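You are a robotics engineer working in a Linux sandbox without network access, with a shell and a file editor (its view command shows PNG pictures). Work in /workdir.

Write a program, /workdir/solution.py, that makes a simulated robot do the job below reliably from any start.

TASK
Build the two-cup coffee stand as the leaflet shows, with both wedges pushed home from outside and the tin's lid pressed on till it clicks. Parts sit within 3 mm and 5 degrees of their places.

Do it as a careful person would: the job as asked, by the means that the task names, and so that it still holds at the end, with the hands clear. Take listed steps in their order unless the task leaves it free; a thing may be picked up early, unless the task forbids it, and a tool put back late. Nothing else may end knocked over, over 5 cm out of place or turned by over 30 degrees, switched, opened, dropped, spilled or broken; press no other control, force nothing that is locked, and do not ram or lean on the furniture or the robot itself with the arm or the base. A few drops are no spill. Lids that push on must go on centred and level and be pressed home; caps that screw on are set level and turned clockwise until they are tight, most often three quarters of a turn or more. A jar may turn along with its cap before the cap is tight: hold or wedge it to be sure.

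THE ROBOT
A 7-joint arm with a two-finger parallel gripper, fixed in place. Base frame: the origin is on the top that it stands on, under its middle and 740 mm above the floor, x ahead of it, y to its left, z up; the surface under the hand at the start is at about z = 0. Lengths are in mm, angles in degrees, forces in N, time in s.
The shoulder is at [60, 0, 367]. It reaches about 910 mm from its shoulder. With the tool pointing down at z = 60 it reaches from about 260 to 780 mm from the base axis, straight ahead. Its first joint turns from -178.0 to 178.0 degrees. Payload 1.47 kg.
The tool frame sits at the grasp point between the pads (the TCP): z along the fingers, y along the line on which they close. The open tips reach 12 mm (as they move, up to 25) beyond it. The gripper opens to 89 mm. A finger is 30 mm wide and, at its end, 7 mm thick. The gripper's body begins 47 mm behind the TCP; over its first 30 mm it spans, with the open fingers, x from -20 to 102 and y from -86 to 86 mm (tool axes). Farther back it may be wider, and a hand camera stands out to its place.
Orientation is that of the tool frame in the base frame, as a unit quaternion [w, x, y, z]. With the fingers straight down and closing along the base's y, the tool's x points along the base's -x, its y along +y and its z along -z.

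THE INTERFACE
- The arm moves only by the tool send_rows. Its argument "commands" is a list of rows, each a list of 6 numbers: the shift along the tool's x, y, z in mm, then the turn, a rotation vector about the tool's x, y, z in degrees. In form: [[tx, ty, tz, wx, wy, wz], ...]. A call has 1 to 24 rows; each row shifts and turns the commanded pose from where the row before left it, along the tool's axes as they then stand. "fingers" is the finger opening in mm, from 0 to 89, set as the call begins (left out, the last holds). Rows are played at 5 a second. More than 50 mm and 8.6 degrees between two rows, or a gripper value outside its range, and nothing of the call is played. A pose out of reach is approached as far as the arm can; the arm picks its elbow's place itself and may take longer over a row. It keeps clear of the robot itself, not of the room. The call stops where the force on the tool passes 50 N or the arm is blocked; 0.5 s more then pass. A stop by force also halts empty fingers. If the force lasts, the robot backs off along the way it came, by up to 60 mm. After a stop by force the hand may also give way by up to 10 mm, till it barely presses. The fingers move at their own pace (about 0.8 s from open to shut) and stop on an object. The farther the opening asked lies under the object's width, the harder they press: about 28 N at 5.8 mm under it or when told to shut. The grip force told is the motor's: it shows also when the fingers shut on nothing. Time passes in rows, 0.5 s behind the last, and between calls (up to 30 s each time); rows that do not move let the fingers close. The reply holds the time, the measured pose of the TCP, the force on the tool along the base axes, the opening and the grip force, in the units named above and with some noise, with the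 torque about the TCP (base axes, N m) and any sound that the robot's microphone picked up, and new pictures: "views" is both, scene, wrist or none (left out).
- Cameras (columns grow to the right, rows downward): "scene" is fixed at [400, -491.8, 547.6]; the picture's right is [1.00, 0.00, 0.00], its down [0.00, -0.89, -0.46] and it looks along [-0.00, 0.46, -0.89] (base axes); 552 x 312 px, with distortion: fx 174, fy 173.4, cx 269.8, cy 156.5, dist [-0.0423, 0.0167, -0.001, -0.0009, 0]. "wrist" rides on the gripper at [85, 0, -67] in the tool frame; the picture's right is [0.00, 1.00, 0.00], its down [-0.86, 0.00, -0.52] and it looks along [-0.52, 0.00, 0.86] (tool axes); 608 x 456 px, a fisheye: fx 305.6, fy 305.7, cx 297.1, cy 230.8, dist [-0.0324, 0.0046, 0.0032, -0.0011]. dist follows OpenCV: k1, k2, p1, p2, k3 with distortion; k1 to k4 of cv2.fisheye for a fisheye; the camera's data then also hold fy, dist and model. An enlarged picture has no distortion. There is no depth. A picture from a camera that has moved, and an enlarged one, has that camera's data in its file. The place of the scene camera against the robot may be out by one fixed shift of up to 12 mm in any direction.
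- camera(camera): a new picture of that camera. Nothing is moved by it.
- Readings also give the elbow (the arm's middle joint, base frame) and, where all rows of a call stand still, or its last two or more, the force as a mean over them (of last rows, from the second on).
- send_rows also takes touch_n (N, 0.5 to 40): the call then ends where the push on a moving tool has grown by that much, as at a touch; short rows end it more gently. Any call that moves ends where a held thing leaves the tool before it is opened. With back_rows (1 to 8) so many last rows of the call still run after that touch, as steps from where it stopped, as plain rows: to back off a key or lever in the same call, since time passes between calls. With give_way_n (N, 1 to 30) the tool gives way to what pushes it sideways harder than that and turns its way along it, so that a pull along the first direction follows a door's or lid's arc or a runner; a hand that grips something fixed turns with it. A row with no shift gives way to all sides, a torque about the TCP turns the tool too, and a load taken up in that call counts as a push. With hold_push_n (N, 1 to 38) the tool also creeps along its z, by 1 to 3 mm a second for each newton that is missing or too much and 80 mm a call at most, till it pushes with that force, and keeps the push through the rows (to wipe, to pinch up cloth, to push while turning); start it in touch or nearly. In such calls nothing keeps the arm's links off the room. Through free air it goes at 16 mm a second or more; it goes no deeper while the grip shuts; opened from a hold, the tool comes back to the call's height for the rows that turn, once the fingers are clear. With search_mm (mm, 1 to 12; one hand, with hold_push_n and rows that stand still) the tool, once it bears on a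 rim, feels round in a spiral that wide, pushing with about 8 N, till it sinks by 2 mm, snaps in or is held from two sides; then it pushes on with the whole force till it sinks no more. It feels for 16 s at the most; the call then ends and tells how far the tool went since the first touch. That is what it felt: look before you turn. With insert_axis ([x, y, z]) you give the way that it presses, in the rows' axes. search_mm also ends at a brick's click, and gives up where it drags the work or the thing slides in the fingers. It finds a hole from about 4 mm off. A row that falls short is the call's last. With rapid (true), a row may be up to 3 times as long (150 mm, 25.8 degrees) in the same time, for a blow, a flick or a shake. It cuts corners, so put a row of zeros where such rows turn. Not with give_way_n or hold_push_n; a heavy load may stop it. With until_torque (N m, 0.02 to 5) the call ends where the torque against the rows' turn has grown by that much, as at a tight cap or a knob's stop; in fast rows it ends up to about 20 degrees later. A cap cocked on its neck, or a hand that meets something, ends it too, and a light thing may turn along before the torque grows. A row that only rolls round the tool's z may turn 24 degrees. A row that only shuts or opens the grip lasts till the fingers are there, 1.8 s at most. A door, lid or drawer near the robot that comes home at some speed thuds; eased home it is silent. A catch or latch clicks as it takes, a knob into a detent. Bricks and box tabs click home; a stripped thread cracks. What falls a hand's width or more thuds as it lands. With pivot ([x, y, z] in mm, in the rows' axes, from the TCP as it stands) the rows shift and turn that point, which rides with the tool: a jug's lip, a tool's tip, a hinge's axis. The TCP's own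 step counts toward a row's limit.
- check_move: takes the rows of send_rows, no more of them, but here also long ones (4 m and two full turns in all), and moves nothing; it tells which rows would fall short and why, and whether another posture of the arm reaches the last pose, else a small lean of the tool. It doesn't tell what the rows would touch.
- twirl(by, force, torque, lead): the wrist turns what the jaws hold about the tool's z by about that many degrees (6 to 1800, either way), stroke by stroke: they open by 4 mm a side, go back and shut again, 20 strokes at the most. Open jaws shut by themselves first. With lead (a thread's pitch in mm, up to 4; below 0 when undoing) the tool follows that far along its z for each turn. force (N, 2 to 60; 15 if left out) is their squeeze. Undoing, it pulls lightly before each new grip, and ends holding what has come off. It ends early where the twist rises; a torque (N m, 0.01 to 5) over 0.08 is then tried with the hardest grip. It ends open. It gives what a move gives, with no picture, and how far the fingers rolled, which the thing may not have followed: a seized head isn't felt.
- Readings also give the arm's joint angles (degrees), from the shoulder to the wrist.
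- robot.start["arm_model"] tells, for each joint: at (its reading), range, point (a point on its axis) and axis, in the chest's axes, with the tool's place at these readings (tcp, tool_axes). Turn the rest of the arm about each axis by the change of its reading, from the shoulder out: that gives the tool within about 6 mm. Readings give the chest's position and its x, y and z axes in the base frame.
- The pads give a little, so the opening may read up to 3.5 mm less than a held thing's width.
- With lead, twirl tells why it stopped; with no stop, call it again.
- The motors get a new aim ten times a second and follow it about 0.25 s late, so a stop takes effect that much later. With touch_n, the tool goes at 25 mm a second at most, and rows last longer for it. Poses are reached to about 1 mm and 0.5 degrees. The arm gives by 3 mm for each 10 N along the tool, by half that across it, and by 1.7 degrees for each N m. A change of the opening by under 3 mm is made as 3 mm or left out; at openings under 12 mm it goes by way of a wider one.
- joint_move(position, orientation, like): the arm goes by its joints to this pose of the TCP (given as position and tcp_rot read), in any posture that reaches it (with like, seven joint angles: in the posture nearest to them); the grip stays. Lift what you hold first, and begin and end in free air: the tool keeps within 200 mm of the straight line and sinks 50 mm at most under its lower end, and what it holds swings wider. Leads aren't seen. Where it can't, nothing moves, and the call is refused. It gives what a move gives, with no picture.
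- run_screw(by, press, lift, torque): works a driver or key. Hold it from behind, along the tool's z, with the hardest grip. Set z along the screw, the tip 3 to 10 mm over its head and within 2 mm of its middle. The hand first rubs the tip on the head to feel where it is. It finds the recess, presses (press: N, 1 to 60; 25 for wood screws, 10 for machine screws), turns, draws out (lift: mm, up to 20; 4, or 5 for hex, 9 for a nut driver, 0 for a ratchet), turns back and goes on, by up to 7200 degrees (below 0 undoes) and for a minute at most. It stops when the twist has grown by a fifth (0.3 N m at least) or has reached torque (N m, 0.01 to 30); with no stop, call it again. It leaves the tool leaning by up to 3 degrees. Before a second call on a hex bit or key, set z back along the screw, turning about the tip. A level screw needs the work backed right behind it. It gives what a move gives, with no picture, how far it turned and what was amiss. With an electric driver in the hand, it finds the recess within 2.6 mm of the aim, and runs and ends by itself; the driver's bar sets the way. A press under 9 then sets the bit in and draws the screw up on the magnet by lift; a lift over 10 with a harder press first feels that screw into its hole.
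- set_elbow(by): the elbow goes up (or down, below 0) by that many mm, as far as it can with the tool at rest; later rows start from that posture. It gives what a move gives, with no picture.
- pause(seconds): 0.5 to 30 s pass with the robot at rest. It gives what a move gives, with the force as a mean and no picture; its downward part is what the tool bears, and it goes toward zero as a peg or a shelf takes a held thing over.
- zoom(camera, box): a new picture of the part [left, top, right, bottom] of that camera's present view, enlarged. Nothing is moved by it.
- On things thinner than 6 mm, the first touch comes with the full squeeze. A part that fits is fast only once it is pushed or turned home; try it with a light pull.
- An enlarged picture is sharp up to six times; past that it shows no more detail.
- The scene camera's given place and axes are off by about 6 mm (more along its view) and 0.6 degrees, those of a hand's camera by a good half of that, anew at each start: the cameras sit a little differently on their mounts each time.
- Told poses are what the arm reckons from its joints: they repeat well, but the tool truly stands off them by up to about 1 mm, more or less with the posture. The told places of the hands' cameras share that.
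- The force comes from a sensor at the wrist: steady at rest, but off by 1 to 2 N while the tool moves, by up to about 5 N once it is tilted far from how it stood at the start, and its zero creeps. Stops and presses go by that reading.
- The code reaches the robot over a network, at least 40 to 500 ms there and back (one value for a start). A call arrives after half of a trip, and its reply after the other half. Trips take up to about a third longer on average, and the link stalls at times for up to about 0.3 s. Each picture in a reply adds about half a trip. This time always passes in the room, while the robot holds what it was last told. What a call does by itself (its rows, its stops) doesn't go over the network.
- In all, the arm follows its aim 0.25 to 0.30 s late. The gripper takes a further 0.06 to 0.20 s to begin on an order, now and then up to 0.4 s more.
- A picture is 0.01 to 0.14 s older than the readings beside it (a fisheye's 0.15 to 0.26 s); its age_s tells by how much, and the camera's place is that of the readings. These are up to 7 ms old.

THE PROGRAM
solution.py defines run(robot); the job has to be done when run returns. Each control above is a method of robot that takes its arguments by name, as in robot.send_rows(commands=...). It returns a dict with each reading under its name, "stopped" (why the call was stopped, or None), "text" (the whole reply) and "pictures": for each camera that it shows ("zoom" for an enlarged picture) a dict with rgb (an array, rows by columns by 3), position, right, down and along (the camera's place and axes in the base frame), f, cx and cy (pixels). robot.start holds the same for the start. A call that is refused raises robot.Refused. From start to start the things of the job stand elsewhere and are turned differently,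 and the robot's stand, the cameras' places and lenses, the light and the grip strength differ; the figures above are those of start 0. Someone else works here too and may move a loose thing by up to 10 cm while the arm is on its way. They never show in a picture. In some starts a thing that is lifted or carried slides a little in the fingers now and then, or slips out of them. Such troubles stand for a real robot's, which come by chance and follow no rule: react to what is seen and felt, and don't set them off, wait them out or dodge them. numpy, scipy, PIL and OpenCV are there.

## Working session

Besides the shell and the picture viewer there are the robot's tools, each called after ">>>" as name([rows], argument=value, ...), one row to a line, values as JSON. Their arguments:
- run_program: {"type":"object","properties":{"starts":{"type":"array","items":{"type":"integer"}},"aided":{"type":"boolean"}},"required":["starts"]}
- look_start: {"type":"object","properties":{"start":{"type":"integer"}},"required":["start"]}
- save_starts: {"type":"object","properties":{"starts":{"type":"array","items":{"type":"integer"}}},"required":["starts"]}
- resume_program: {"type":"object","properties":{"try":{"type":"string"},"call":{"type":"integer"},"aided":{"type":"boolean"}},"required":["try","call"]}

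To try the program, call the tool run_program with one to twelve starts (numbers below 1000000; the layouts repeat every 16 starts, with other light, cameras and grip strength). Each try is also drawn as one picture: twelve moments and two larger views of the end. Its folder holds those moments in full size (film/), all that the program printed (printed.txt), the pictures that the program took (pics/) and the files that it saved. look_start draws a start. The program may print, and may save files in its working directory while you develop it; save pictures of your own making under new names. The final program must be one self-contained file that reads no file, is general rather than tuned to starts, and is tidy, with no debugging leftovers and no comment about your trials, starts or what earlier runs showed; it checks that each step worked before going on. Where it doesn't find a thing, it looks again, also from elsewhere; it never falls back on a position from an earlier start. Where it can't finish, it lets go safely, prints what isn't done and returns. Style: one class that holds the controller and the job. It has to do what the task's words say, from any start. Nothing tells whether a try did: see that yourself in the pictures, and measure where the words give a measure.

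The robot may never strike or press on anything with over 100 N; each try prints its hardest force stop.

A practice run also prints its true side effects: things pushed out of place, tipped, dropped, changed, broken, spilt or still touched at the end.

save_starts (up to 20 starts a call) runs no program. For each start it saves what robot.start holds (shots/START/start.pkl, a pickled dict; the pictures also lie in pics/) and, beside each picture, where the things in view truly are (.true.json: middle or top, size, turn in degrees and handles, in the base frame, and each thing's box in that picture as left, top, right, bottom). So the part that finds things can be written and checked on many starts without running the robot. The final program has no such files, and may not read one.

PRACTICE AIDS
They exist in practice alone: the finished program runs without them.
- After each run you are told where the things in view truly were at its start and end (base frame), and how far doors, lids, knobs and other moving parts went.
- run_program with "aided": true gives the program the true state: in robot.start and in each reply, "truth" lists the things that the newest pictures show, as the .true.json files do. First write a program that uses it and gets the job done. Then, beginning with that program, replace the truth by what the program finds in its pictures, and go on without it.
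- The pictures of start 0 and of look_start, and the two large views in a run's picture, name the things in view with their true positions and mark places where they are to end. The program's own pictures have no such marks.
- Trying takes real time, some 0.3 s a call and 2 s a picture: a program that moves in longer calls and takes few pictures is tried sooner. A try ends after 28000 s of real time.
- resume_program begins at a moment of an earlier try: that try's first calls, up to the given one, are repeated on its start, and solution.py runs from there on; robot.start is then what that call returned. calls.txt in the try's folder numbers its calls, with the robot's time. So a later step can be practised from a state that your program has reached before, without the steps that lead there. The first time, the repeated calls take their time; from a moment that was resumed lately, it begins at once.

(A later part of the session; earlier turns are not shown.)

```bash
cd /workdir && cat src/b_vision.py src/b2_colour.py
```

```text
# ---------------------------------------------------------------- pictures

def camera_pose(picture):
    T = np.eye(4)
    T[:3, :3] = Rotation.from_matrix(np.c_[picture["right"], picture["down"], picture["along"]]).as_matrix()
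    T[:3, 3] = picture["position"]
    return T


def project(lens, camera, points):
    """The pixels of points, through the fisheye or in an enlarged picture."""
    local = (np.asarray(points, float) - camera[:3, 3]) @ camera[:3, :3]
    flat, depth = local[..., :2], local[..., 2:]
    if lens.get("model") == "fisheye":
        angle = np.arctan2(norm(flat, axis=-1, keepdims=True), depth)
        flat = unit(flat) * angle * np.polyval([*lens["dist"][::-1], 1], angle ** 2)
    else:
        flat = flat / np.maximum(depth, 1)
    return flat * [lens["f"], lens.get("fy", lens["f"])] + [lens["cx"], lens["cy"]]


def inside(view, pixels, border=5):
    return ((pixels > border) & (pixels < np.array(view.rgb.shape[1::-1]) - 1 - border)).all(-1)


def sample(image, pixels):
    pixels = pixels.astype(np.float32)
    return cv2.remap(image, pixels[..., 0], pixels[..., 1], cv2.INTER_LINEAR, borderMode=cv2.BORDER_REPLICATE)


def outline(shape, T, view, blockers):
    """The edge points of a shape that the view shows, and the directions across and along the edges."""
    eye = apply(inv(T), view.camera[:3, 3])
    sight = unit(eye - shape.points)
    facing, other = (sight * shape.face).sum(1), (sight * shape.other_face).sum(1)
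    crease = (facing > 0) & (other > 0) & ((shape.face * shape.other_face).sum(1) < 0.6)
    across = np.cross(shape.along, sight)
    seen = np.flatnonzero(np.where(shape.rim, facing > 0.05, (facing * other < 0) | crease)
                          & (norm(across, axis=1) > 0.2) & (apply(T, shape.points)[:, 2] > -0.5)
                          & inside(view, project(view.lens, view.camera, apply(T, shape.points))))
    for planes in shape.planes:
        seen = seen[~hidden(shape.points[seen], eye, planes, -0.15)]
    for blocker, B, margin in blockers:
        points, eye = apply(inv(B) @ T, shape.points[seen]), apply(inv(B), view.camera[:3, 3])
        near = np.flatnonzero(norm(np.cross(unit(points - eye), blocker.middle - eye), axis=1) < blocker.radius + margin)
        covered = np.zeros(len(seen), bool)
        for planes in blocker.planes if len(near) else ():
            covered[near] |= hidden(points[near], eye, planes, margin)
        seen = seen[~covered]
    return shape.points[seen], unit(across[seen]), shape.along[seen]


def levers(points, across, frame):
    """How far each edge point goes across its edge, for a unit of each of a frame's six ways to move."""
    return np.hstack([across @ frame[:3, :3], np.radians(np.cross(points - frame[:3, 3], across)) @ frame[:3, :3]])


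def edge_offsets(view, points, across, along, doubt):
    """How far across each edge point the likeliest edge of the picture lies, and how strong that is."""
    step = 0.1
    offsets = np.arange(-2.5 * doubt - 0.5, 2.5 * doubt + 0.51, step)
    lines = points[:, None] + offsets[:, None] * across[:, None]
    colours = np.mean([sample(view.log, project(view.lens, view.camera, lines + side * along[:, None]))
                       for side in (-0.5, 0, 0.5)], axis=0)
    blur = max(0.12, 0.7 * np.median(norm(points - view.camera[:3, 3], axis=1)) / view.lens["f"]) / step
    slope = gaussian_filter1d(colours, blur, axis=1, order=1) * blur * 2.5
    light = slope.mean(2)
    strength = np.sqrt(light ** 2 + 3 * ((slope - light[..., None]) ** 2).sum(2))
    middle = strength[:, 1:-1]
    peak = (middle > strength[:, :-2]) & (middle >= strength[:, 2:]) & (middle > 0.025)
    score = peak * middle / (middle + 0.1) * np.exp(-0.5 * (offsets[1:-1] / doubt) ** 2)
    best = score.argmax(1) + 1
    before, top, after = (strength[np.arange(len(best)), best + i] for i in (-1, 0, 1))
    between_steps = np.clip(0.5 * (before - after) / (before - 2 * top + after - 1e-9), -0.5, 0.5)
    return offsets[best] + step * between_steps, top * peak.any(1)


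def evenly(slopes):
    """Weights for edge points, so that the few which alone pin a way to move count for more."""
    leverage = (slopes @ inv(slopes.T @ slopes + 0.1 * np.eye(slopes.shape[1])) * slopes).sum(1)
    return 0.5 / len(slopes) + 0.5 * leverage / leverage.sum()


def edge_maps(view, pixel_size):
    """For eight directions, how clear an edge runs across it near each pixel; and the maps' scale."""
    scale = min(1.0, pixel_size / 0.5)
    image = cv2.GaussianBlur(cv2.resize(view.log, None, fx=scale, fy=scale, interpolation=cv2.INTER_AREA), (0, 0), 0.8)
    light = image.mean(2, keepdims=True)
    image = np.dstack([light, 1.7 * (image - light)])
    dx, dy = cv2.Sobel(image, -1, 1, 0) / 3, cv2.Sobel(image, -1, 0, 1) / 3
    slopes = [norm(np.float32(np.cos(a)) * dx + np.float32(np.sin(a)) * dy, axis=2) for a in np.arange(8) * np.pi / 8]
    maps = []
    for i in range(8):
        strength = np.maximum(slopes[i] - slopes[(i + 4) % 8] - 0.015, 0)
        maps.append(cv2.GaussianBlur(cv2.dilate(strength / (strength + 0.07), np.ones((3, 3))), (0, 0), 1))
    return np.array(maps), scale


# ---------------------------------------------------------------- colours

def grid(xs, ys, z):
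    return np.array([(x, y, z) for x in xs for y in ys], float)


def border(x0, x1, y0, y1, z):
    return np.vstack([grid(np.linspace(x0, x1, 2 + int(x1 - x0) // 10), (y0, y1), z),
                      grid((x0, x1), np.linspace(y0, y1, 2 + int(y1 - y0) // 10), z)])


def discs(radii, z, middles=((0, 0),)):
    return np.vstack([ring(radius, z, x, y, 24) for radius in radii for x, y in middles])


CELL = 2.5
CELLS = np.stack(np.meshgrid(np.arange(-150, 750, CELL), np.arange(-900, 700, CELL), indexing="ij"), -1)
RESTS_AT = {"base": BASE_TOP, "full parts rack": 12, "full sock rack": 110}
SOCK_HOLES = ((0, -43), (0, 43))

# How a kind looks from above: a colour, how much it counts for or against the kind, and level points to test it at.
LOOKS = {
    "base": [("red", 0.5, border(-63, 63, -160, 160, BASE_TOP)), ("red", 0.4, border(-30, 0, -120, 120, BASE_TOP)),
             ("red", -0.8, border(-72, 72, -170, 170, BASE_TOP)),
             ("dark", 0.2, grid((14, 22, 30), (-68, -62, 132, 138), BASE_TOP))],
    "board": [("red", 1, border(-53, 53, -125, 125, 14)), ("red", -0.7, border(-63, 63, -135, 135, 14)),
              ("red", -0.5, discs((10, 20), 14, ((-15.5, -45), (-15.5, 45))))],
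    "dish": [("white", 1, discs((10, 20, 27), 8)), ("white", -1, discs((41,), 8))],
    "cup": [("blue", 0.7, discs((26.5,), 57)), ("blue", 0.4, grid((-35, -40, -45), (0,), 44)),
            ("blue", -0.6, discs((8, 16), 57)), ("blue", -0.3, grid((-39, -45), (-9, 9), 44))],
    "tin": [("red", 1, discs((25.5,), 61)), ("red", -1, discs((8, 16), 61)), ("red", -0.3, discs((34,), 61))],
    "lid": [("yellow", 1, discs((8, 16, 24), 10)), ("yellow", -1, discs((34,), 10))],
    "collar": [("yellow", 1, discs((26.5,), 21)), ("yellow", -1, discs((7, 14), 21)), ("yellow", -0.5, discs((36,), 21))],
    "wedge": [("yellow", 0.6, grid(range(2, 33, 5), (-2, 2), 8)), ("yellow", 0.4, grid((-12, -4), (-4, 4), 21)),
              ("yellow", -1.5, border(-24, 43, -15, 15, 10))],
    "full parts rack": [("green", 0.6, grid((0,), range(-120, 121, 10), 55)),
                        ("green", -0.4, grid((-14, 14), range(-120, 121, 10), 55)),
                        ("green", -0.3, grid((0,), (-140, -134, 134, 140), 55)),
                        ("yellow", 0.3, grid((70,), range(-70, -9, 10), 55)), ("yellow", 0.2, border(15, 95, -135, -5, 21))],
    "full sock rack": [("white", 0.6, discs((23,), 114, SOCK_HOLES)), ("white", -0.6, discs((8, 34), 114, SOCK_HOLES)),
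                       ("yellow", 0.3, border(-30, 30, -95, 95, 110)),
                       ("yellow", 0.2, grid(range(-75, -44, 6), (-43, 43), 119))],
}


def colour_maps(rgb):
    """How much each pixel of a whole picture has of each colour, judged against the table's grey."""
    image = np.log(rgb.astype(np.float32) + 8)
    middle = image[20:300:4, 100:-100:4].reshape(-1, 3)
    greyest = middle[np.ptp(middle, axis=1) - 0.3 * np.minimum(middle[:, 1], 4.6) < -1.05]
    image -= np.median(greyest if len(greyest) else middle, axis=0)
    light = image[..., 1]
    red, blue = image[..., 0] - light, image[..., 2] - light
    hue, strength = np.degrees(np.arctan2(blue, red)), np.hypot(red, blue)

    def rising(value, low, high):
        return np.clip((value - low) / (high - low), 0, 1)

    def tint(middle, width, full):
        return np.exp(-(wrap(hue - middle) / width) ** 4) * rising(strength, 0.4 * full, full)

    return {"red": tint(-12, 25, 0.35), "yellow": tint(-65, 20, 0.3), "blue": tint(110, 40, 0.18),
            "green": tint(-165, 30, 0.3), "dark": rising(-light, 0.9, 1.4),
            "white": tint(-30, 45, 0.045) * rising(light, -0.05, 0.15) * rising(-strength, -0.32, -0.22)}


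def open_pixels(view, things):
    """Where a whole picture shows neither the hand nor one of the things."""
    def paint_out(shape, T):
        for piece in shape.pieces:
            pixels = project(view.lens, view.camera, apply(T, piece))
            cv2.fillConvexPoly(mask, cv2.convexHull(pixels.round().astype(np.int32)), 0)

    mask = np.zeros(view.rgb.shape[:2], np.float32)
    cv2.circle(mask, (round(view.lens["cx"]), round(view.lens["cy"])), round(0.96 * view.lens["f"]), 1, -1)
    paint_out(hand_shape(round(view.width), False), view.tool)
    mask = cv2.erode(mask, np.ones((15, 15)))
    for thing in things:
        paint_out(thing.shape, thing.T)
    return mask


def colour_layer(views, masks, colour, z):
    """How much of a colour the views show at a height over each cell of the table; steep views count most."""
    points, total, weights = np.dstack([CELLS, np.full(CELLS.shape[:2], z)]), 0, 0
    for view, mask in zip(views, masks):
        pixels = project(view.lens, view.camera, points)
        weight = sample(mask, pixels) * inside(view, pixels, 2) * unit(view.camera[:3, 3] - points)[..., 2] ** 6
        total, weights = total + weight * sample(view.colours[colour], pixels), weights + weight
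    return (total / (weights + 0.01)).astype(np.float32)


def likely_poses(kind, views, known):
    """Where whole pictures show the colours of a kind, apart from the known things; the likeliest pose first."""
    masks = [open_pixels(view, known) for view in views]
    looks = [(colour_layer(views, masks, colour, points[0, 2]), weight, points) for colour, weight, points in LOOKS[kind]]
    half = int(max(norm(points[:, :2], axis=1).max() for _, _, points in looks) / CELL) + 1

    def score_map(yaw):
        scores = 0
        for layer, weight, points in looks:
            kernel = np.zeros((2 * half + 1, 2 * half + 1), np.float32)
            cells = np.round(apply(pose(yaw=yaw), points)[:, :2] / CELL).astype(int) + half
            np.add.at(kernel, tuple(cells.T), weight / len(points))
            scores = scores + cv2.filter2D(layer, -1, kernel, borderType=cv2.BORDER_CONSTANT)
        return scores

    def misfit(place):
        T = pose(*(place[:2] - CELLS[0, 0]), yaw=place[2])
        return -sum(weight * sample(layer, apply(T, points)[None, :, 1::-1] / CELL).mean() for layer, weight, points in looks)

    best, yaws = np.zeros((2, *CELLS.shape[:2]))
    for yaw in (0,) if kind in ROUND else range(0, 360, 6 if half > 40 else 12):
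        scores = score_map(yaw)
        yaws[scores > best] = yaw
        best = np.maximum(best, scores)
    for _ in range(4):
        cell = np.unravel_index(best.argmax(), best.shape)
        if best[cell] < 0.45:
            return
        place = np.r_[CELLS[cell], yaws[cell]]
        best[norm(CELLS - place[:2], axis=2) < 0.7 * CELL * half] = 0
        place = minimize(misfit, place, method="Nelder-Mead",
                         options={"initial_simplex": place + 2 * np.eye(4, 3, -1), "xatol": 0.2, "fatol": 1e-3}).x
        yield pose(*place[:2], RESTS_AT.get(kind, 0), place[2])
```

```bash
cd /workdir && cat src/c_class.py
```

```text
class CoffeeStand:
    """The controller and the job."""

    def __init__(self, robot):
        self.robot = robot
        model = robot.start["arm_model"]
        chest = np.array(robot.start["chest position"], float)
        self.arm = Record(axes=unit(np.array(model["axis"], float)), points=np.array(model["point"]) + chest,
                          at=np.array(model["at"]), limits=np.array(model["range"]), tool=pose(*(model["tcp"] + chest)))
        self.arm.tool[:3, :3] = Rotation.from_matrix(np.array(model["tool_axes"]).T).as_matrix()
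        self.sounds = []
        self.note(robot.start)
        self.aim = self.tool
        self.fisheye = robot.start["pictures"]["wrist"]
        self.mount = inv(self.tool) @ camera_pose(self.fisheye)
        self.calibrated = False
        self.camera_error = np.zeros(6)
        self.things = [self.thing("robot", pose())]
        self.base = None
        self.clutter = 260
        self.held = None

    @staticmethod
    def thing(kind, T, loose=False):
        return Record(kind=kind, shape=SHAPES[kind], T=T, loose=loose, place=None)

    # ------------------------------------------------------------ the arm's reach

    def forward(self, joints):
        """The tool's pose at these joint angles, and a point on each joint's axis and its direction."""
        T, points, axes = np.eye(4), [], []
        turns = Rotation.from_rotvec(self.arm.axes * (joints - self.arm.at)[:, None], degrees=True).as_matrix()
        for axis, point, turn in zip(self.arm.axes, self.arm.points, turns):
            points.append(apply(T, point))
            axes.append(T[:3, :3] @ axis)
            link = np.eye(4)
            link[:3, :3], link[:3, 3] = turn, point - turn @ point
            T = T @ link
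        return T @ self.arm.tool, np.array(points), np.array(axes)

    def posture(self, T):
        """Joint angles for a pose, with the elbow up and room left at every joint; None where there are none."""
        low, high = self.arm.limits.T
        wrist = apply(T, [0, 0, -247]) - SHOULDER
        bearing = np.degrees(np.arctan2(wrist[1], wrist[0]))
        joints = np.array([bearing, 0, 0, 125, 0, 45, wrap(bearing + 90 - yaw_of(T @ pose(yaw=90)) + 180)])
        joints = np.clip(joints, low + 10, high - 10)
        for _ in range(40):
            tool, points, axes = self.forward(joints)
            error = np.r_[T[:3, 3] - tool[:3, 3], 3.5 * untwist(T @ inv(tool))[3:]]
            jacobian = np.radians(np.vstack([np.cross(axes, tool[:3, 3] - points).T, 200 * axes.T]))
            wish = np.array([*joints[:2], 0, *joints[3:6], np.clip(joints[6], low[6] + 25, high[6] - 25)])
            weight = np.where(wish != joints, 0.01, 0)
            step = np.linalg.solve(jacobian.T @ jacobian + np.diag(weight + 0.004),
                                   jacobian.T @ error + weight * (wish - joints))
            joints = np.clip(joints + step * min(1, 20 / np.abs(step).max()), low, high)
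            if np.abs(step).max() < 0.2:
                break
        roomy = (np.minimum(joints - low, high - joints) > [10, 10, 10, 6, 60, 10, 12]).all()
        unfolded = norm((points[5] - SHOULDER)[:2]) > 145 and joints[3] > 44
        return joints if roomy and unfolded and norm(error) < 2 else None

    def within_reach(self, T):
        """The pose, moved to or from the shoulder as far as the arm needs."""
        outward = unit((T[:3, 3] - SHOULDER) * [1, 1, 0])
        if norm((T[:3, 3] - SHOULDER)[:2]) > 450:
            outward = -outward
        for way in range(0, 200, 15):
            if self.posture(shifted(T, way * outward)) is not None:
                return shifted(T, way * outward)
        return None

    def room(self, shape, T, others, enough=25):
        """The least gap between a shape and the other things."""
        for other in others:
            enough = gap(shape, T, other.shape, other.T, enough)
        return enough

    def others(self, *parts):
        return [thing for thing in self.things if not any(thing is part for part in parts)]

    # ------------------------------------------------------------ moves

    def note(self, reply):
        w, x, y, z = reply["tcp_rot"]
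        self.tool = pose(*reply["position"])
        self.tool[:3, :3] = Rotation.from_quat([x, y, z, w]).as_matrix()
        self.width = reply["gripper_width"]
        self.force = np.array(reply["force"], float)
        self.reply = reply
        self.sounds.append(reply.get("heard"))

    def send(self, rows, **options):
        self.note(self.robot.send_rows(commands=rows, **options))
        self.carry_along()

    def carry_along(self):
        """Keeps the held part's pose up to date, and notices when it has left the fingers."""
        if self.held:
            self.held.part.T = self.tool @ self.held.T
            if self.width < self.held.width - max(2.5, 0.3 * self.held.width):
                part, self.held, self.aim = self.held.part, None, self.tool
                raise RuntimeError(f"the {part.kind} slipped out of the fingers")

    def move(self, goal, touch=None, pace=40):
        """Moves straight to the goal, with touch only till the push has grown by so much. True if it got there."""
        start, rows = self.aim, rows_along(self.aim, goal, pace) + [[0.0] * 6]
        for first in range(0, len(rows), 24):
            self.send(rows[first:first + 24], **({"touch_n": touch} if touch else {}))
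            if self.reply["stopped"] or norm(self.tool[:3, 3] - goal[:3, 3]) > 6 and first + 24 >= len(rows):
                way = goal[:3, 3] - start[:3, 3]
                self.aim = between(start, goal, np.clip((self.tool - start)[:3, 3] @ way / (way @ way + 1e-9), 0, 1))
                if norm((self.aim - self.tool)[:3, 3]) > 3:
                    self.aim = self.tool
                return False
        self.aim = goal
        return True

    def go(self, goal, touch=None, pace=40):
        """A move through what should be free air."""
        start = self.aim
        if not self.move(goal, touch, pace):
            reason = self.reply["stopped"] or "out of reach"
            self.move(shifted(self.aim, 15 * unit((start - goal)[:3, 3])))
            raise RuntimeError(f"a move ended early: {reason}")

    def feasible(self, rows):
        return "fall short" not in self.robot.check_move(commands=rows)["text"]

    def fingers(self, opening):
        self.send([[0.0] * 6] * 2, fingers=float(np.clip(opening, 0, 89)))

    def hang(self, T):
        """How far the hand and what it holds reach below the TCP."""
        points = hand_shape(20).corners
        if self.held:
            points = np.vstack([points, apply(self.held.T, self.held.part.shape.corners)])
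        return T[2, 3] - apply(T, points)[:, 2].min()

    def travel(self, goal):
        """Goes to a pose in free air, over everything that stands near the way."""
        start, way = self.aim[:2, 3], (goal - self.aim)[:2, 3]
        height = self.clutter
        for thing in self.others(self.things[0], self.held and self.held.part):
            middle = apply(thing.T, thing.shape.middle)[:2]
            nearest = start + way * np.clip((middle - start) @ way / (way @ way + 1e-9), 0, 1)
            if norm(middle - nearest) < 170 + thing.shape.radius:
                height = max(height, apply(thing.T, thing.shape.corners)[:, 2].max())
        height += 35 + max(self.hang(self.aim), self.hang(goal))
        up, over = (self.within_reach(raised(T, max(0, height - T[2, 3]))) for T in (self.aim, goal))
        if over is None:
            raise RuntimeError("a pose is out of reach")
        if up is not None and up[2, 3] > self.aim[2, 3] + 1:
            self.go(up)
        self.swing(over)
        if norm(over - goal) > 0.01:
            self.go(goal)

    def swing(self, goal, tries=2):
        """Goes by the joints; where the arm finds no way, in two halves."""
        x, y, z, w = Rotation.from_matrix(goal[:3, :3]).as_quat()
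        joints = self.posture(goal)
        if joints is None:
            raise RuntimeError("a pose is out of reach")
        try:
            self.note(self.robot.joint_move(position=goal[:3, 3].tolist(), orientation=[w, x, y, z], like=joints.tolist()))
        except self.robot.Refused as refusal:
            if norm((goal - self.aim)[:3, 3]) < 250 and self.feasible(rows_along(self.aim, goal, 150)):
                self.go(goal, pace=30)
                return
            if not tries:
                raise RuntimeError(f"the arm finds no way: {refusal}") from None
            half = self.forward((joints + self.reply["joint angles"]) / 2)[0]
            half = self.within_reach(raised(half, max(0, min(goal[2, 3], self.aim[2, 3]) - half[2, 3])))
            if half is not None:
                self.swing(half, tries - 1)
            self.swing(goal, tries - 1)
            return
        self.aim = self.tool if self.reply["stopped"] else goal
        self.carry_along()
        if self.reply["stopped"]:
            raise RuntimeError(f"a move ended early: {self.reply['stopped']}")

    # ------------------------------------------------------------ looking

    def snap(self, centre=None, radius=None):
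        """A picture of the wrist camera: the whole, or enlarged to show so much round a point."""
        if centre is None:
            picture = self.robot.camera(camera="wrist")["pictures"]["wrist"]
        else:
            camera = self.tool @ self.mount @ twist(self.camera_error)
            height, width = self.fisheye["rgb"].shape[:2]
            half = np.clip(self.fisheye["f"] * np.arctan(radius / norm(centre - camera[:3, 3])), 30, 200)
            u, v = np.clip(project(self.fisheye, camera, centre), half, [width - 1 - half, height - 1 - half])
            corners = [int(u - half), int(v - half), int(u + half), int(v + half)]
            picture = self.robot.zoom(camera="wrist", box=corners)["pictures"]["zoom"]
        told = camera_pose(picture)
        return Record(lens=picture, rgb=picture["rgb"], log=np.log(picture["rgb"].astype(np.float32) + 25), told=told,
                      camera=told @ twist(self.camera_error), width=self.width,
                      tool=told @ inv(self.mount) if self.calibrated else self.tool)

    def close_up(self, part, margin=8):
        return self.snap(apply(part.T, part.shape.middle), part.shape.radius + margin)

    def viewpoint(self, point, yaw, lean, distance):
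        """The tool's pose that shows a point from so far, a little over the picture's middle."""
        T = pointing_down(yaw, lean)
        sight = (T @ self.mount)[:3, :3] @ [0, -0.17, 0.985]
        return shifted(T, point - distance * sight - apply(T, self.mount[:3, 3]))

    def overlook(self, point, side=0):
        """Takes the camera high over a point of the table, with side more from one side."""
        offset = point - SHOULDER
        bearing, reach = np.degrees(np.arctan2(offset[1], offset[0])), norm(offset[:2])
        lean = np.interp(reach, [150, 450, 800], [10, -15, -40]) if not side else np.interp(reach, [500, 800], [0, -20])
        goal = self.viewpoint(point, bearing + 180 + side, lean, 330)
        goal = self.within_reach(raised(goal, max(0, 260 + self.hang(goal) - goal[2, 3])))
        if goal is None:
            raise RuntimeError("a viewpoint is out of reach")
        self.travel(goal)

    def blockers(self, part, view):
        hand = hand_shape(round(view.width + (2 if self.held else 0)), False)
        return [(hand, view.tool, 1.5)] + [(other.shape, other.T, 0.7) for other in self.others(part)[1:]]

    def fit(self, part, T, views, frame, spread, doubts=(1.5, 1, 0.7, 0.5, 0.35, 0.3), finger_views=()):
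        """Moves a pose till the part's edges lie on those of the views; gives it and how well they then match.

        The pose changes in the axes of frame, in each of its six ways by about spread at most.
        With views of the open fingers, the camera's place on the hand is fitted too.
        """
        start, change, error, calibrate = T, np.zeros(6), self.camera_error.copy(), bool(finger_views)
        stiffness = 1 / np.maximum(np.r_[spread, np.array([8, 8, 8, 1, 1, 1]) * calibrate], 1e-4) ** 2
        for turn, doubt in enumerate(doubts):
            if turn % 3 == 0:
                outlines = [(view, 1, *outline(part.shape, T, view, self.blockers(part, view))) for view in views]
                outlines += [(view, 0, *outline(FINGERTIPS, view.tool, view, [])) for view in finger_views]
            slopes, offsets, strengths, weights = [], [], [], []
            for view, moves, points, across, along in outlines:
                if len(points) < 25:
                    continue
                at = T if moves else view.tool
                points, across, along = apply(at, points), across @ at[:3, :3].T, along @ at[:3, :3].T
                offset, strength = edge_offsets(view, points, across, along, doubt)
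                slopes.append(np.hstack([moves * levers(points, across, frame), -levers(points, across, view.camera)]))
                offsets.append(offset)
                strengths.append(strength)
                weights.append(np.full(len(points), (400 if moves else 1200) / len(points)))
            if not slopes:
                return start, 0.0
            slopes, (offsets, strengths, weights) = np.vstack(slopes), map(np.concatenate, (offsets, strengths, weights))
            weights *= strengths / (strengths + 0.1) * np.exp(-0.5 * (offsets / doubt) ** 2)
            step = np.zeros(12)
            for _ in range(4):
                trust = weights / (1 + ((offsets - slopes @ step) / (0.5 * doubt)) ** 2)
                step = np.linalg.solve(slopes.T @ (slopes * trust[:, None]) + np.diag(stiffness),
                                       slopes.T @ (trust * offsets) - stiffness * np.r_[change, error * calibrate])
            change += step[:6]
            T = frame @ twist(change) @ inv(frame) @ start
            if calibrate:
                self.camera_error = error = error + step[6:]
                for view in [*views, *finger_views]:
                    view.camera = view.told @ twist(error)
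        matched = np.clip(strengths / 0.045 - 1, 0, 1) * (np.abs(offsets - slopes @ step) < 0.4)
        return T, evenly(slopes[:, [0, 1, 5]]) @ matched

    def search(self, part, view, seeds, frame, reach):
        """The likeliest few poses of a part that lies like one of the seeds, but shifted in frame's xy plane."""
        maps, scale = edge_maps(view, norm(apply(seeds[0], part.shape.middle) - view.camera[:3, 3]) / view.lens["f"])
        steps = np.arange(-reach, reach + 0.1, 1.0)
        shifts = np.stack(np.meshgrid(steps, steps), -1).reshape(-1, 2)
        blockers, found = self.blockers(part, view), []
        for T in seeds:
            points, across, _ = outline(part.shape, T, view, blockers)
            if len(points) < 25:
                continue
            every = 1 + len(points) // 200
            points, across = apply(T, points[::every]), across[::every] @ T[:3, :3].T
            pixels = project(view.lens, view.camera, points)
            normal, by_x, by_y = (project(view.lens, view.camera, points + way) - pixels
                                  for way in (across, frame[:3, 0], frame[:3, 1]))
            direction = np.round(np.arctan2(normal[:, 1], normal[:, 0]) * 8 / np.pi).astype(int) % 8
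            moved = (pixels + 0.5 + shifts[:, None, :1] * by_x + shifts[:, None, 1:] * by_y) * scale
            u, v = np.moveaxis(np.clip(moved, 0, np.array(maps.shape[:0:-1]) - 1).astype(int), -1, 0)
            scores = maps[direction, v, u] @ evenly(across @ frame[:3, :2]) - 0.03 * norm(shifts, axis=1) / reach
            for rank in range(2):
                best = scores.argmax()
                found.append((scores[best] - 0.03 * rank, shifted(T, frame[:3, :2] @ shifts[best])))
                scores[norm(shifts - shifts[best], axis=1) < 2.5] = -1
        return [T for _, T in sorted(found, key=lambda pair: -pair[0])[:min(3 + len(seeds), 12)]]

    def measure(self, part, view, reach=0, turns=(0,), spread=(3, 3, 0, 0, 0, 3), frame=None, least=0.42):
        """Updates a part's pose from a view, searching so far round it. False if its edges are not there."""
        frame = pose(*apply(part.T, part.shape.middle)) if frame is None else frame
        starts = self.search(part, view, [turned(part.T, frame, turn) for turn in turns], frame, reach) if reach else []
        fits = [self.fit(part, T, [view], frame, spread) for T in [part.T] + starts]
        T, score = max(fits, key=lambda fit: fit[1] + 0.02 * (fit is fits[0]))
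        self.last_fit = Record(T=T, share=score)
        if score < least:
            return False
        part.T = T
        return True

    def calibrate(self):
        """Finds how the camera truly sits on the hand, from views of the fingers and of the base all round."""
        base, views, finger_views = self.base, [], []
        offset = base.T[:3, 3] - SHOULDER
        bearing = np.degrees(np.arctan2(offset[1], offset[0]))
        for side, lean, distance in ((-125, -20, 330), (-50, 0, 350), (15, 20, 380), (115, -15, 340)):
            goal = self.within_reach(self.viewpoint(base.T[:3, 3], bearing + 180 + side, lean, distance))
            if goal is None:
                continue
            self.travel(goal)
            self.fingers(89)
            views += [self.snap(apply(base.T, [0, y, 0]), 112) for y in (-80, 80)]
            finger_views.append(self.snap())
        self.mount = twist(np.mean([untwist(inv(view.tool) @ view.told) for view in finger_views]
                                   + [untwist(self.mount)], axis=0))
        for view in finger_views:
            view.tool = view.told @ inv(self.mount)
        best = Record(share=0, T=base.T, error=np.zeros(6))
        for start in (pose(), pose(), pose(4, 4), pose(-4, -4), pose(4, -4), pose(-4, 4)):
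            T, share = self.fit(base, best.T @ start, views, best.T, (20, 20, 0.2, 0, 0, 5),
                                (5, 5, 4, 3, 3, 2, 2, 1.5, 1, 1, 0.7, 0.5, 0.4, 0.3, 0.3), finger_views)
            if share > best.share + 0.01:
                best = Record(share=share, T=pose(*T[:2, 3], BASE_TOP, yaw_of(T)), error=self.camera_error)
            if best.share > 0.7 and start[0, 3]:
                break
        self.last_fit = best
        self.calibrated = best.share > 0.45
        base.T, self.camera_error = best.T, best.error * self.calibrated
        return self.calibrated

    # ------------------------------------------------------------ finding

    def scan(self, points, side=0):
        """Whole pictures from over these points of the table."""
        views = []
        if not self.held:
            self.fingers(89)
        for point in points:
            self.overlook(np.r_[point, 0], side)
            views.append(self.snap())
            views[-1].colours = colour_maps(views[-1].rgb)
        return views

    def confirm(self, part, side=0):
        """Looks from above whether a part is about where it is thought to be, and measures it."""
        if not self.calibrated:
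            return self.calibrate()
        self.overlook(apply(part.T, part.shape.middle), side)
        turns = np.array(TURNS.get(part.kind, (0, 1.5, -1.5)))
        turns = np.r_[turns, turns + 180] if part.kind == "wedge" else turns
        return self.measure(part, self.close_up(part, 22), reach=12, turns=turns, least=0.25 if part.kind in RACKS else 0.42)

    def locate(self, part, views):
        """Finds a part in whole pictures by its colours, and makes sure of it by its edges."""
        was = part.T
        for view in views:
            view.camera = view.told @ twist(self.camera_error)
        for part.T in likely_poses(part.kind, views, self.others(part)[1:]):
            if self.confirm(part):
                return True
        part.T = was
        return False

    def find(self, part, views):
        """Finds a part in the views, or else all over the table from other sides."""
        if not (self.locate(part, views) or any(self.locate(part, self.scan(SCAN, side)) for side in (60, -60))):
            raise RuntimeError(f"the {part.kind} is nowhere to be seen")

    def find_again(self, part):
        """Finds a part that does not show where it was."""
        last = part.T[:2, 3]
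        for side in (0, 60, -60):
            if part.kind in LOOKS and self.locate(part, self.scan([last], side)) or self.confirm(part, side):
                return
        if part.kind not in LOOKS:
            raise RuntimeError(f"the {part.kind} is nowhere to be seen")
        self.find(part, self.scan(SCAN))

    def survey(self):
        """Finds the base, the two racks with what they hold, and the loose parts."""
        def discover(kind):
            part = self.thing(kind, pose(z=-1000), loose=kind not in RESTS_AT)
            self.things.append(part)
            self.base = self.base or part
            self.find(part, views)

        views = self.scan(SCAN)
        discover("base")
        for name, held in RACKS.items():
            discover(name)
            rack = self.things.pop()
            self.things += [self.thing(kind, rack.T @ place) for kind, place in held]
        self.clutter = 120
        for kind in ("board", "lid", "tin", "cup", "cup", "dish", "dish", "collar", "collar", "wedge", "wedge"):
            discover(kind)
        self.map_table()
```

```bash
cd /workdir && cat src/d_job.py
```

```text
    # ------------------------------------------------------------ planning

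    def hover(self, T):
        """The pose from which the hand comes down to T."""
        return self.within_reach(T @ pose(z=-85))

    def grip_room(self, grip, T, others, opening=None):
        """The room that the hand has at the tool pose T and on its way there; below 0 where it cannot get there."""
        opened, shut = hand_shape(opening or grip.opening), hand_shape(grip.width)
        if apply(T, shut.corners)[:, 2].min() < 1 or apply(T, opened.pieces[-3])[:, 2].min() < 8:
            return -1
        if self.posture(T) is None or self.posture(T @ pose(z=-25)) is None or self.hover(T) is None:
            return -1
        room = self.room(opened, T, others)
        for shape, at in ((shut, T), (opened, T @ pose(z=-25)), (opened, self.hover(T))):
            if room > 0:
                room = self.room(shape, at, others, room)
        return room

    def strain(self, T):
        """A cost for a wrist that is wound far round."""
        return max(0, abs(self.posture(T)[6]) - 60) / 25

    def spins(self, part, grip):
        """The turn about its own axis that a part is best put in with, or None if the hand has no room there."""
        options = []
        for spin in range(0, 360, 30) if part.kind in ROUND else (0,):
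            T = self.base.T @ part.place @ pose(yaw=spin) @ grip.T
            over = raised(T, 60)
            if part.kind == "wedge":
                T, over = (shifted(at, -back * (self.base.T @ part.place)[:3, 0]) for at, back in ((T, 18), (over, 50)))
            room = self.grip_room(grip, T, self.others(part), grip.width + 6)
            if room > 0.3 and self.posture(over) is not None:
                options.append((self.strain(T) - min(room, 12), spin))
        return min(options)[1] if options else None

    def choose_grip(self, part, refused, to_place=True):
        """The best grip for a part where it lies now."""
        best, least = None, np.inf
        for number, grip in enumerate(grips_for(part.kind)):
            if grip.cost >= least:
                break
            if number in refused:
                continue
            room = self.grip_room(grip, part.T @ grip.T, self.others(part))
            if room < 1:
                continue
            cost = grip.cost + 2 * max(0, 10 - room) + self.strain(part.T @ grip.T)
            if cost < least:
                grip.number = number
                grip.spin = self.spins(part, grip) if grip.final and to_place else None
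                cost += 30 * (grip.final and to_place and grip.spin is None)
            if cost < least:
                best, least = grip, cost
        if best is None:
            raise RuntimeError(f"the hand has no room to take the {part.kind}")
        return best

    @staticmethod
    def spots(area, near, inner=230):
        """Points of an area of the table that are within easy reach, the nearest to a point first."""
        spots = grid(range(-300, 700, 20), range(-800, 800, 20), 0)
        reach = norm((spots - SHOULDER)[:, :2], axis=1)
        spots = spots[(depth_outside(spots, area) < 0) & (reach > inner) & (reach < 620), :2]
        return spots[np.argsort(norm(spots - near[:2], axis=1))]

    def free_spot(self, part, grip):
        """A pose on the table, near the part, where it can be put with this grip and taken again with a final one."""
        others = self.others(part)
        to_come = others + [self.thing(kind, self.base.T @ place) for kind, place in STEPS]
        dragged = part.kind == "board"
        spots = self.spots(self.table, part.T[:3, 3]) if dragged else self.spots(self.field, part.T[:3, 3], 400)
        finals = [final for final in grips_for(part.kind) if final.final and not final.lean]
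        if part.place is not None and part.kind not in ROUND:
            finals = [final for final in finals if self.spins(part, final) is not None]
        turns = (0, 10, -10, 20, -20) if dragged else sorted(range(-150, 181, 30), key=abs)
        for wanted in (8, 3) if dragged else (45, 25, 12):
            for spot in spots:
                for turn in turns:
                    T = pose(*spot, 0, yaw_of(part.T) + turn)
                    if self.room(part.shape, T, to_come, wanted) < wanted:
                        if dragged:
                            continue
                        break
                    if dragged and min(self.room(part.shape, between(part.T, T, share), others) for share in (.3, .6)) < 2:
                        continue
                    if (self.grip_room(grip, T @ grip.T, others) > min(wanted, 10) - 2
                            and any(self.grip_room(final, T @ final.T, to_come) > min(wanted, 20) - 2 for final in finals)):
                        return T
        raise RuntimeError(f"there is no free spot for the {part.kind}")

    # ------------------------------------------------------------ taking

    def pick(self, part, to_place=True):
        """Takes a part and lifts it clear; gives the grip."""
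        refused = set()
        for _ in range(6):
            grip = self.choose_grip(part, refused, to_place)
            planned = part.T
            self.fingers(grip.opening)
            self.travel(self.hover(part.T @ grip.T))
            if not self.measure(part, self.close_up(part, 14), reach=8, turns=TURNS.get(part.kind, (0,))):
                self.find_again(part)
                continue
            if norm((part.T - planned)[:3, 3]) > 6:
                continue
            T = part.T @ grip.T
            rows = rows_along(self.aim, T @ pose(z=-25), 20) + rows_along(T @ pose(z=-25), T, 13)
            if not self.feasible(rows):
                refused.add(grip.number)
                continue
            hover = self.aim
            if self.move(T @ pose(z=-25), touch=4) and self.move(T, touch=4) and self.grasp(part, grip):
                return grip
            self.fingers(grip.opening)
            self.move(self.aim @ pose(z=-25))
            self.move(hover)
        raise RuntimeError(f"the {part.kind} could not be taken")

    def grasp(self, part, grip):
        """Shuts the fingers on the part if it is still between them."""
        planned = part.T
        if not self.measure(part, self.close_up(part), spread=(1, 1, 0, 0, 0, 1), least=0.33):
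            return False
        if norm((part.T - planned)[:3, 3]) > 2.5:
            return False
        self.fingers(0)
        if not grip.width - 5.5 < self.width < grip.width + 2.5:
            return False
        in_hand = inv(self.tool) @ part.T
        in_hand[1, 3] -= (in_hand @ grip.T)[1, 3]
        self.held = Record(part=part, T=in_hand, width=self.width, grip=grip, origin=part.T)
        return True

    def lift(self, part):
        """Draws the held part out of where it stands and backs away with it."""
        height, part.loose = 12 if part.loose else FITS[part.kind].depth + 10, True
        self.go(raised(self.aim, height), pace=8)
        clear = self.hover(self.aim) if self.held.grip.lean > 0 else self.within_reach(raised(self.aim, 60))
        if clear is not None:
            self.go(clear, pace=25)

    def measure_held(self):
        """Measures how the part sits in the fingers, where it may have slid or swung; gives how well it showed."""
        part, grip = self.held.part, self.held.grip
        view = self.close_up(part, 20)
        expected, pads = view.tool @ self.held.T, view.tool @ pose(z=tip_reach(grip.width) - 8, roll=90)
        part.T, best = self.fit(part, expected, [view], pads, (0.5, 0.5, 0.3, 0.2, 0.3, 0.3))
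        first = best
        if best < 0.85:
            seeds = [turned(expected, pads, turn) for turn in (1.5, -1.5, *range(-21, 22, 3)) if turn]
            seeds += [expected @ pose(yaw=turn) for turn in range(-16, 17, 4) if turn and part.kind == "cup"]
            for start in self.search(part, view, [expected], pads, 25) + self.search(part, view, seeds, pads, 16):
                T, score = self.fit(part, start, [view], pads, (1, 1, 0.3, 0.2, 0.3, 0.7))
                change = T @ inv(expected)
                slide = apply(change, pads[:3, 3]) - pads[:3, 3]
                score -= 0.04 + 0.008 * (norm([*slide[:2], max(0, slide[2])]) + norm(untwist(change)[3:]))
                if score > max(best, 0.35):
                    part.T, best = T, score
        self.last_fit = Record(T=part.T, share=best, first=first, view=view, expected=expected, pads=pads)
        self.held.T = inv(view.tool) @ part.T
        return best

    def over_bare_table(self, goal):
        """The tool's pose, moved sideways till the camera has nothing but the table behind the held part."""
        part, others = self.held.part, self.others(self.held.part)
        eye, middle = apply(goal, self.mount[:3, 3]), apply(goal @ self.held.T, part.shape.middle)
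        behind = eye + (middle - eye) * eye[2] / (eye[2] - middle[2])
        for wanted in (60, 40, 25):
            for spot in self.spots(self.table, behind):
                T = shifted(goal, np.r_[spot, 0] - behind)
                if (self.room(SHAPES["dish"], pose(*spot), others, wanted) >= wanted and self.posture(T) is not None
                        and self.room(hand_shape(40), T, others) > 20 < self.room(part.shape, T @ self.held.T, others)):
                    return T
        return goal

    def release(self):
        """Lets go, and takes the hand back along the fingers."""
        grip, self.held = self.held.grip, None
        self.fingers(grip.width + 7)
        self.go(self.aim @ pose(z=-25), pace=12)
        self.fingers(grip.opening)
        self.go(self.within_reach(self.aim @ pose(z=-55)))

    def fetch(self, part, grip):
        """Sets the part just taken down at a free spot."""
        spot = self.free_spot(part, grip)
        if part.kind == "board":
            self.go(raised(self.aim, 8), pace=4)
            self.go(raised(spot, 8) @ inv(self.held.T), touch=10)
        else:
            self.lift(part)
            self.travel(self.hover(spot @ inv(self.held.T)))
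            self.measure_held()
            self.go(spot @ inv(self.held.T) @ pose(z=-25), touch=4)
        self.set_down(spot)

    def set_down(self, T):
        """Lowers the held part till it stands at about this pose, and lets go."""
        part, goal = self.held.part, T @ inv(self.held.T)
        if self.move(raised(goal, 5), touch=4):
            self.move(raised(goal, -3), touch=3, pace=1.5)
        self.release()
        part.T = shifted(T, (part.T - T)[:3, 3] * [1, 1, 0])

    # ------------------------------------------------------------ putting in

    def placed(self, kind, near):
        """The parts of a kind that are on the stand, the nearest to a pose first."""
        parts = [thing for thing in self.things if thing.kind == kind and thing.place is not None]
        return sorted(parts, key=lambda part: norm((part.place - near)[:3, 3]))

    def seat_of(self, part):
        """Where a part has to go, measured on what it goes into."""
        kind, nominal = part.kind, self.base.T @ part.place
        if kind in ("rail", "board"):
            return nominal
        holder = {"cup": "dish", "lid": "tin", "wedge": "upright", "crest": "board", "collar": "board",
                  "sock": "collar"}.get(kind)
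        holder = self.base if holder is None else self.placed(holder, part.place)[0]
        view = self.snap(nominal[:3, 3], 85 if holder is self.base else 60)
        self.measure(holder, view, spread=(1, 1, 0, 0, 0, 0.1), frame=nominal, least=0.33)
        if holder is self.base:
            return self.base.T @ part.place
        seat = holder.T @ inv(holder.place) @ part.place
        return shifted(nominal, (seat - nominal)[:3, 3]) if holder.kind in ROUND else seat

    def bring(self, over, low):
        """Measures the held part in the fingers and carries it by the pose over to the pose low."""
        self.travel(over @ inv(self.held.T))
        if self.held.part.kind == "upright" or self.measure_held() < 0.6:
            self.travel(self.over_bare_table(self.aim))
            self.measure_held()
            self.travel(over @ inv(self.held.T))
        self.go(low @ inv(self.held.T), touch=4)

    def put(self, part):
        """Carries the held part to its seat, feels it in and presses it home."""
        fit, spin = FITS[part.kind], pose(yaw=self.held.grip.spin)
        seat = self.base.T @ part.place @ spin
        self.bring(raised(seat, fit.depth + 45), raised(seat, fit.depth + 14))
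        seat = self.seat_of(part) @ spin
        self.sounds = []
        self.feel_in(part, seat)
        self.press(part, seat)
        part.loose = False
        self.release()
        part.T = seat

    def seated(self, part):
        """Looks whether a part sits in its place."""
        seat, turns = part.T, (0,) if part.kind in ROUND else (0, 4, -4)
        if not self.measure(part, self.close_up(part, 12), 8, turns, (2, 2, 1, 2, 2, 2)):
            raise RuntimeError(f"the {part.kind} is not seen in its place")
        off = untwist(inv(seat) @ part.T)
        self.report(part, off)
        return norm(apply(part.T, part.shape.middle) - apply(seat, part.shape.middle)) < 2.5 and norm(off[3:]) < 3.5

    def feel_in(self, part, seat):
        """Lowers the held part; where it catches on a rim, lifts it a little and tries beside that."""
        fit = FITS[part.kind]
        goal, level, steps = seat @ inv(self.held.T), fit.depth, (9, 6, 4, 2)
        for beside in SEARCH:
            for height in steps:
                self.go(raised(goal, level + height), touch=6)
                miss = apply(seat, [*beside, fit.lead]) - apply(part.T, [0, 0, fit.lead])
                goal = shifted(goal, 0.6 * miss * [1, 1, 0])
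            self.move(raised(goal, -2), touch=4, pace=2 if level < 20 else 3.5)
            level, steps = (part.T - seat)[2, 3], (2.5, 1.5)
            if level < fit.inside:
                return
        raise RuntimeError(f"the {part.kind} does not go in")

    def press(self, part, seat):
        """Presses the held part home; the arm gives way, so it is sent some way deeper than the seat."""
        push = FITS[part.kind].push
        self.move(raised(self.aim, (seat - part.T)[2, 3] - 0.5 * push - 3), touch=push, pace=1 + push / 30)
        if (part.T - seat)[2, 3] > 3.5 or part.kind == "lid" and "snap" not in self.sounds:
            raise RuntimeError(f"the {part.kind} does not go home")

    def put_wedge(self, part):
        """Slides the held wedge's tip into its hole, as far as it goes freely."""
        seat = self.base.T @ part.place
        self.bring(seat @ pose(-46, 0, 50), seat @ pose(-46, 0, 12))
        seat = self.seat_of(part)
        for beside in (0, 1.5, -1.5, 3, -3):
            self.go(seat @ pose(-43, beside, 1.2) @ inv(self.held.T), touch=4)
            self.move(seat @ pose(-24, beside, 1.2) @ inv(self.held.T), touch=3, pace=2.5)
            if (inv(seat) @ part.T)[0, 3] > -27:
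                break
        else:
            raise RuntimeError("the wedge does not go in")
        self.release()
        part.T = seat @ pose(-24)
        self.measure(part, self.close_up(part), reach=8, spread=(2, 1, 1, 1, 1, 2))
        self.squeeze_home(part, seat)

    def squeeze_home(self, part, seat):
        """Squeezes a wedge home against its tenon, since a plain push would slide the whole stand.

        The hand leans, so that the outer finger pushes low on the head while the inner one clears the wedge's tip.
        """
        def astride(opening, lean, slack=0):
            sine, cosine = np.sin(np.radians(lean)), np.cos(np.radians(lean))
            height = max(4, 14 - opening * sine)
            outer_tip = pose(18 + slack - (opening - (23.5 - height) * sine) / cosine, 0, height, pitch=-lean)
            return seat @ outer_tip @ pose(opening / 2) @ attitude @ pose(z=-tip_reach(opening))

        def squeeze(lean, home):
            widths, under = [np.inf] * 3, 7
            while self.width > home + 0.8 and widths[-3] - self.width > 0.7:
                widths.append(self.width)
                goal = astride(max(self.width - 3.5, home), lean)
                self.send(rows_along(self.aim, goal, 40) + [[0.0] * 6], fingers=self.width - under)
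                self.aim, under = goal, min(12, under + 2 * (widths[-1] - self.width < 1.5))

        attitude = pointing_down(yaw_of(inv(seat) @ self.aim) + 180)
        self.fingers(80)
        self.go(raised(astride(80, 11, 4), 30))
        self.go(astride(80, 11, 4), touch=4)
        self.go(astride(80, 11, 1))
        for _ in range(3):
            squeeze(11, 36.5)
            self.fingers(self.width + 6)
            self.go(astride(self.width, 0, 2))
            squeeze(0, 34)
            self.fingers(0)
            home = self.width < 34.8
            self.fingers(self.width + 12)
            if home:
                break
            self.go(astride(self.width, 11, 2))
        self.go(raised(self.aim, 65))
        part.T = seat

    # ------------------------------------------------------------ the job

    def install(self, kind, place):
        """Takes the nearest part of a kind to its place, and tries again till it is seen to sit there."""
        parts = [thing for thing in self.things if thing.kind == kind and thing.place is None]
        part = min(parts, key=lambda thing: norm((thing.T - self.base.T @ place)[:2, 3]))
        part.place, doubts = place, 0
        for _ in range(10):
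            try:
                if not self.held:
                    grip = self.pick(part)
                    if grip.spin is None:
                        self.fetch(part, grip)
                        continue
                    self.lift(part)
                (self.put_wedge if kind == "wedge" else self.put)(part)
                doubts += 1
                if self.seated(part) or doubts > 2 or kind in ("lid", "wedge"):
                    return
            except RuntimeError as trouble:
                self.recover(part, trouble)
        raise RuntimeError(f"the {kind} is not in its place")

    def recover(self, part, trouble):
        """Backs away after a trouble, and looks for the part if it is no longer in the hand."""
        print(f"Trying again, since {trouble}.")
        self.aim = self.tool
        clear = self.within_reach(raised(self.aim, 50))
        if clear is not None:
            self.move(clear, touch=15)
        if not self.held:
            self.find_again(part)

    def clear_wedges(self):
        """Takes the wedges away from where the growing stand would leave the hand no room."""
        for wedge in [thing for thing in self.things if thing.kind == "wedge"]:
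            for _ in range(4):
                try:
                    self.fetch(wedge, self.held.grip if self.held else self.pick(wedge, to_place=False))
                    break
                except RuntimeError as trouble:
                    self.recover(wedge, trouble)

    def build(self):
        self.survey()
        for number, (kind, place) in enumerate(STEPS):
            if number == 2:
                self.clear_wedges()
            self.install(kind, place)

    def map_table(self):
        """Notes where there is known to be table: among all the things, and among the loose small ones."""
        self.table, self.field = (
            np.insert(ConvexHull(np.vstack([ring(40, 0, *thing.T[:2, 3], 8)[:, :2] for thing in things])).equations, 2, 0, 1)
            for things in (self.things[1:], [thing for thing in self.things if thing.loose and thing.kind != "board"]))
```

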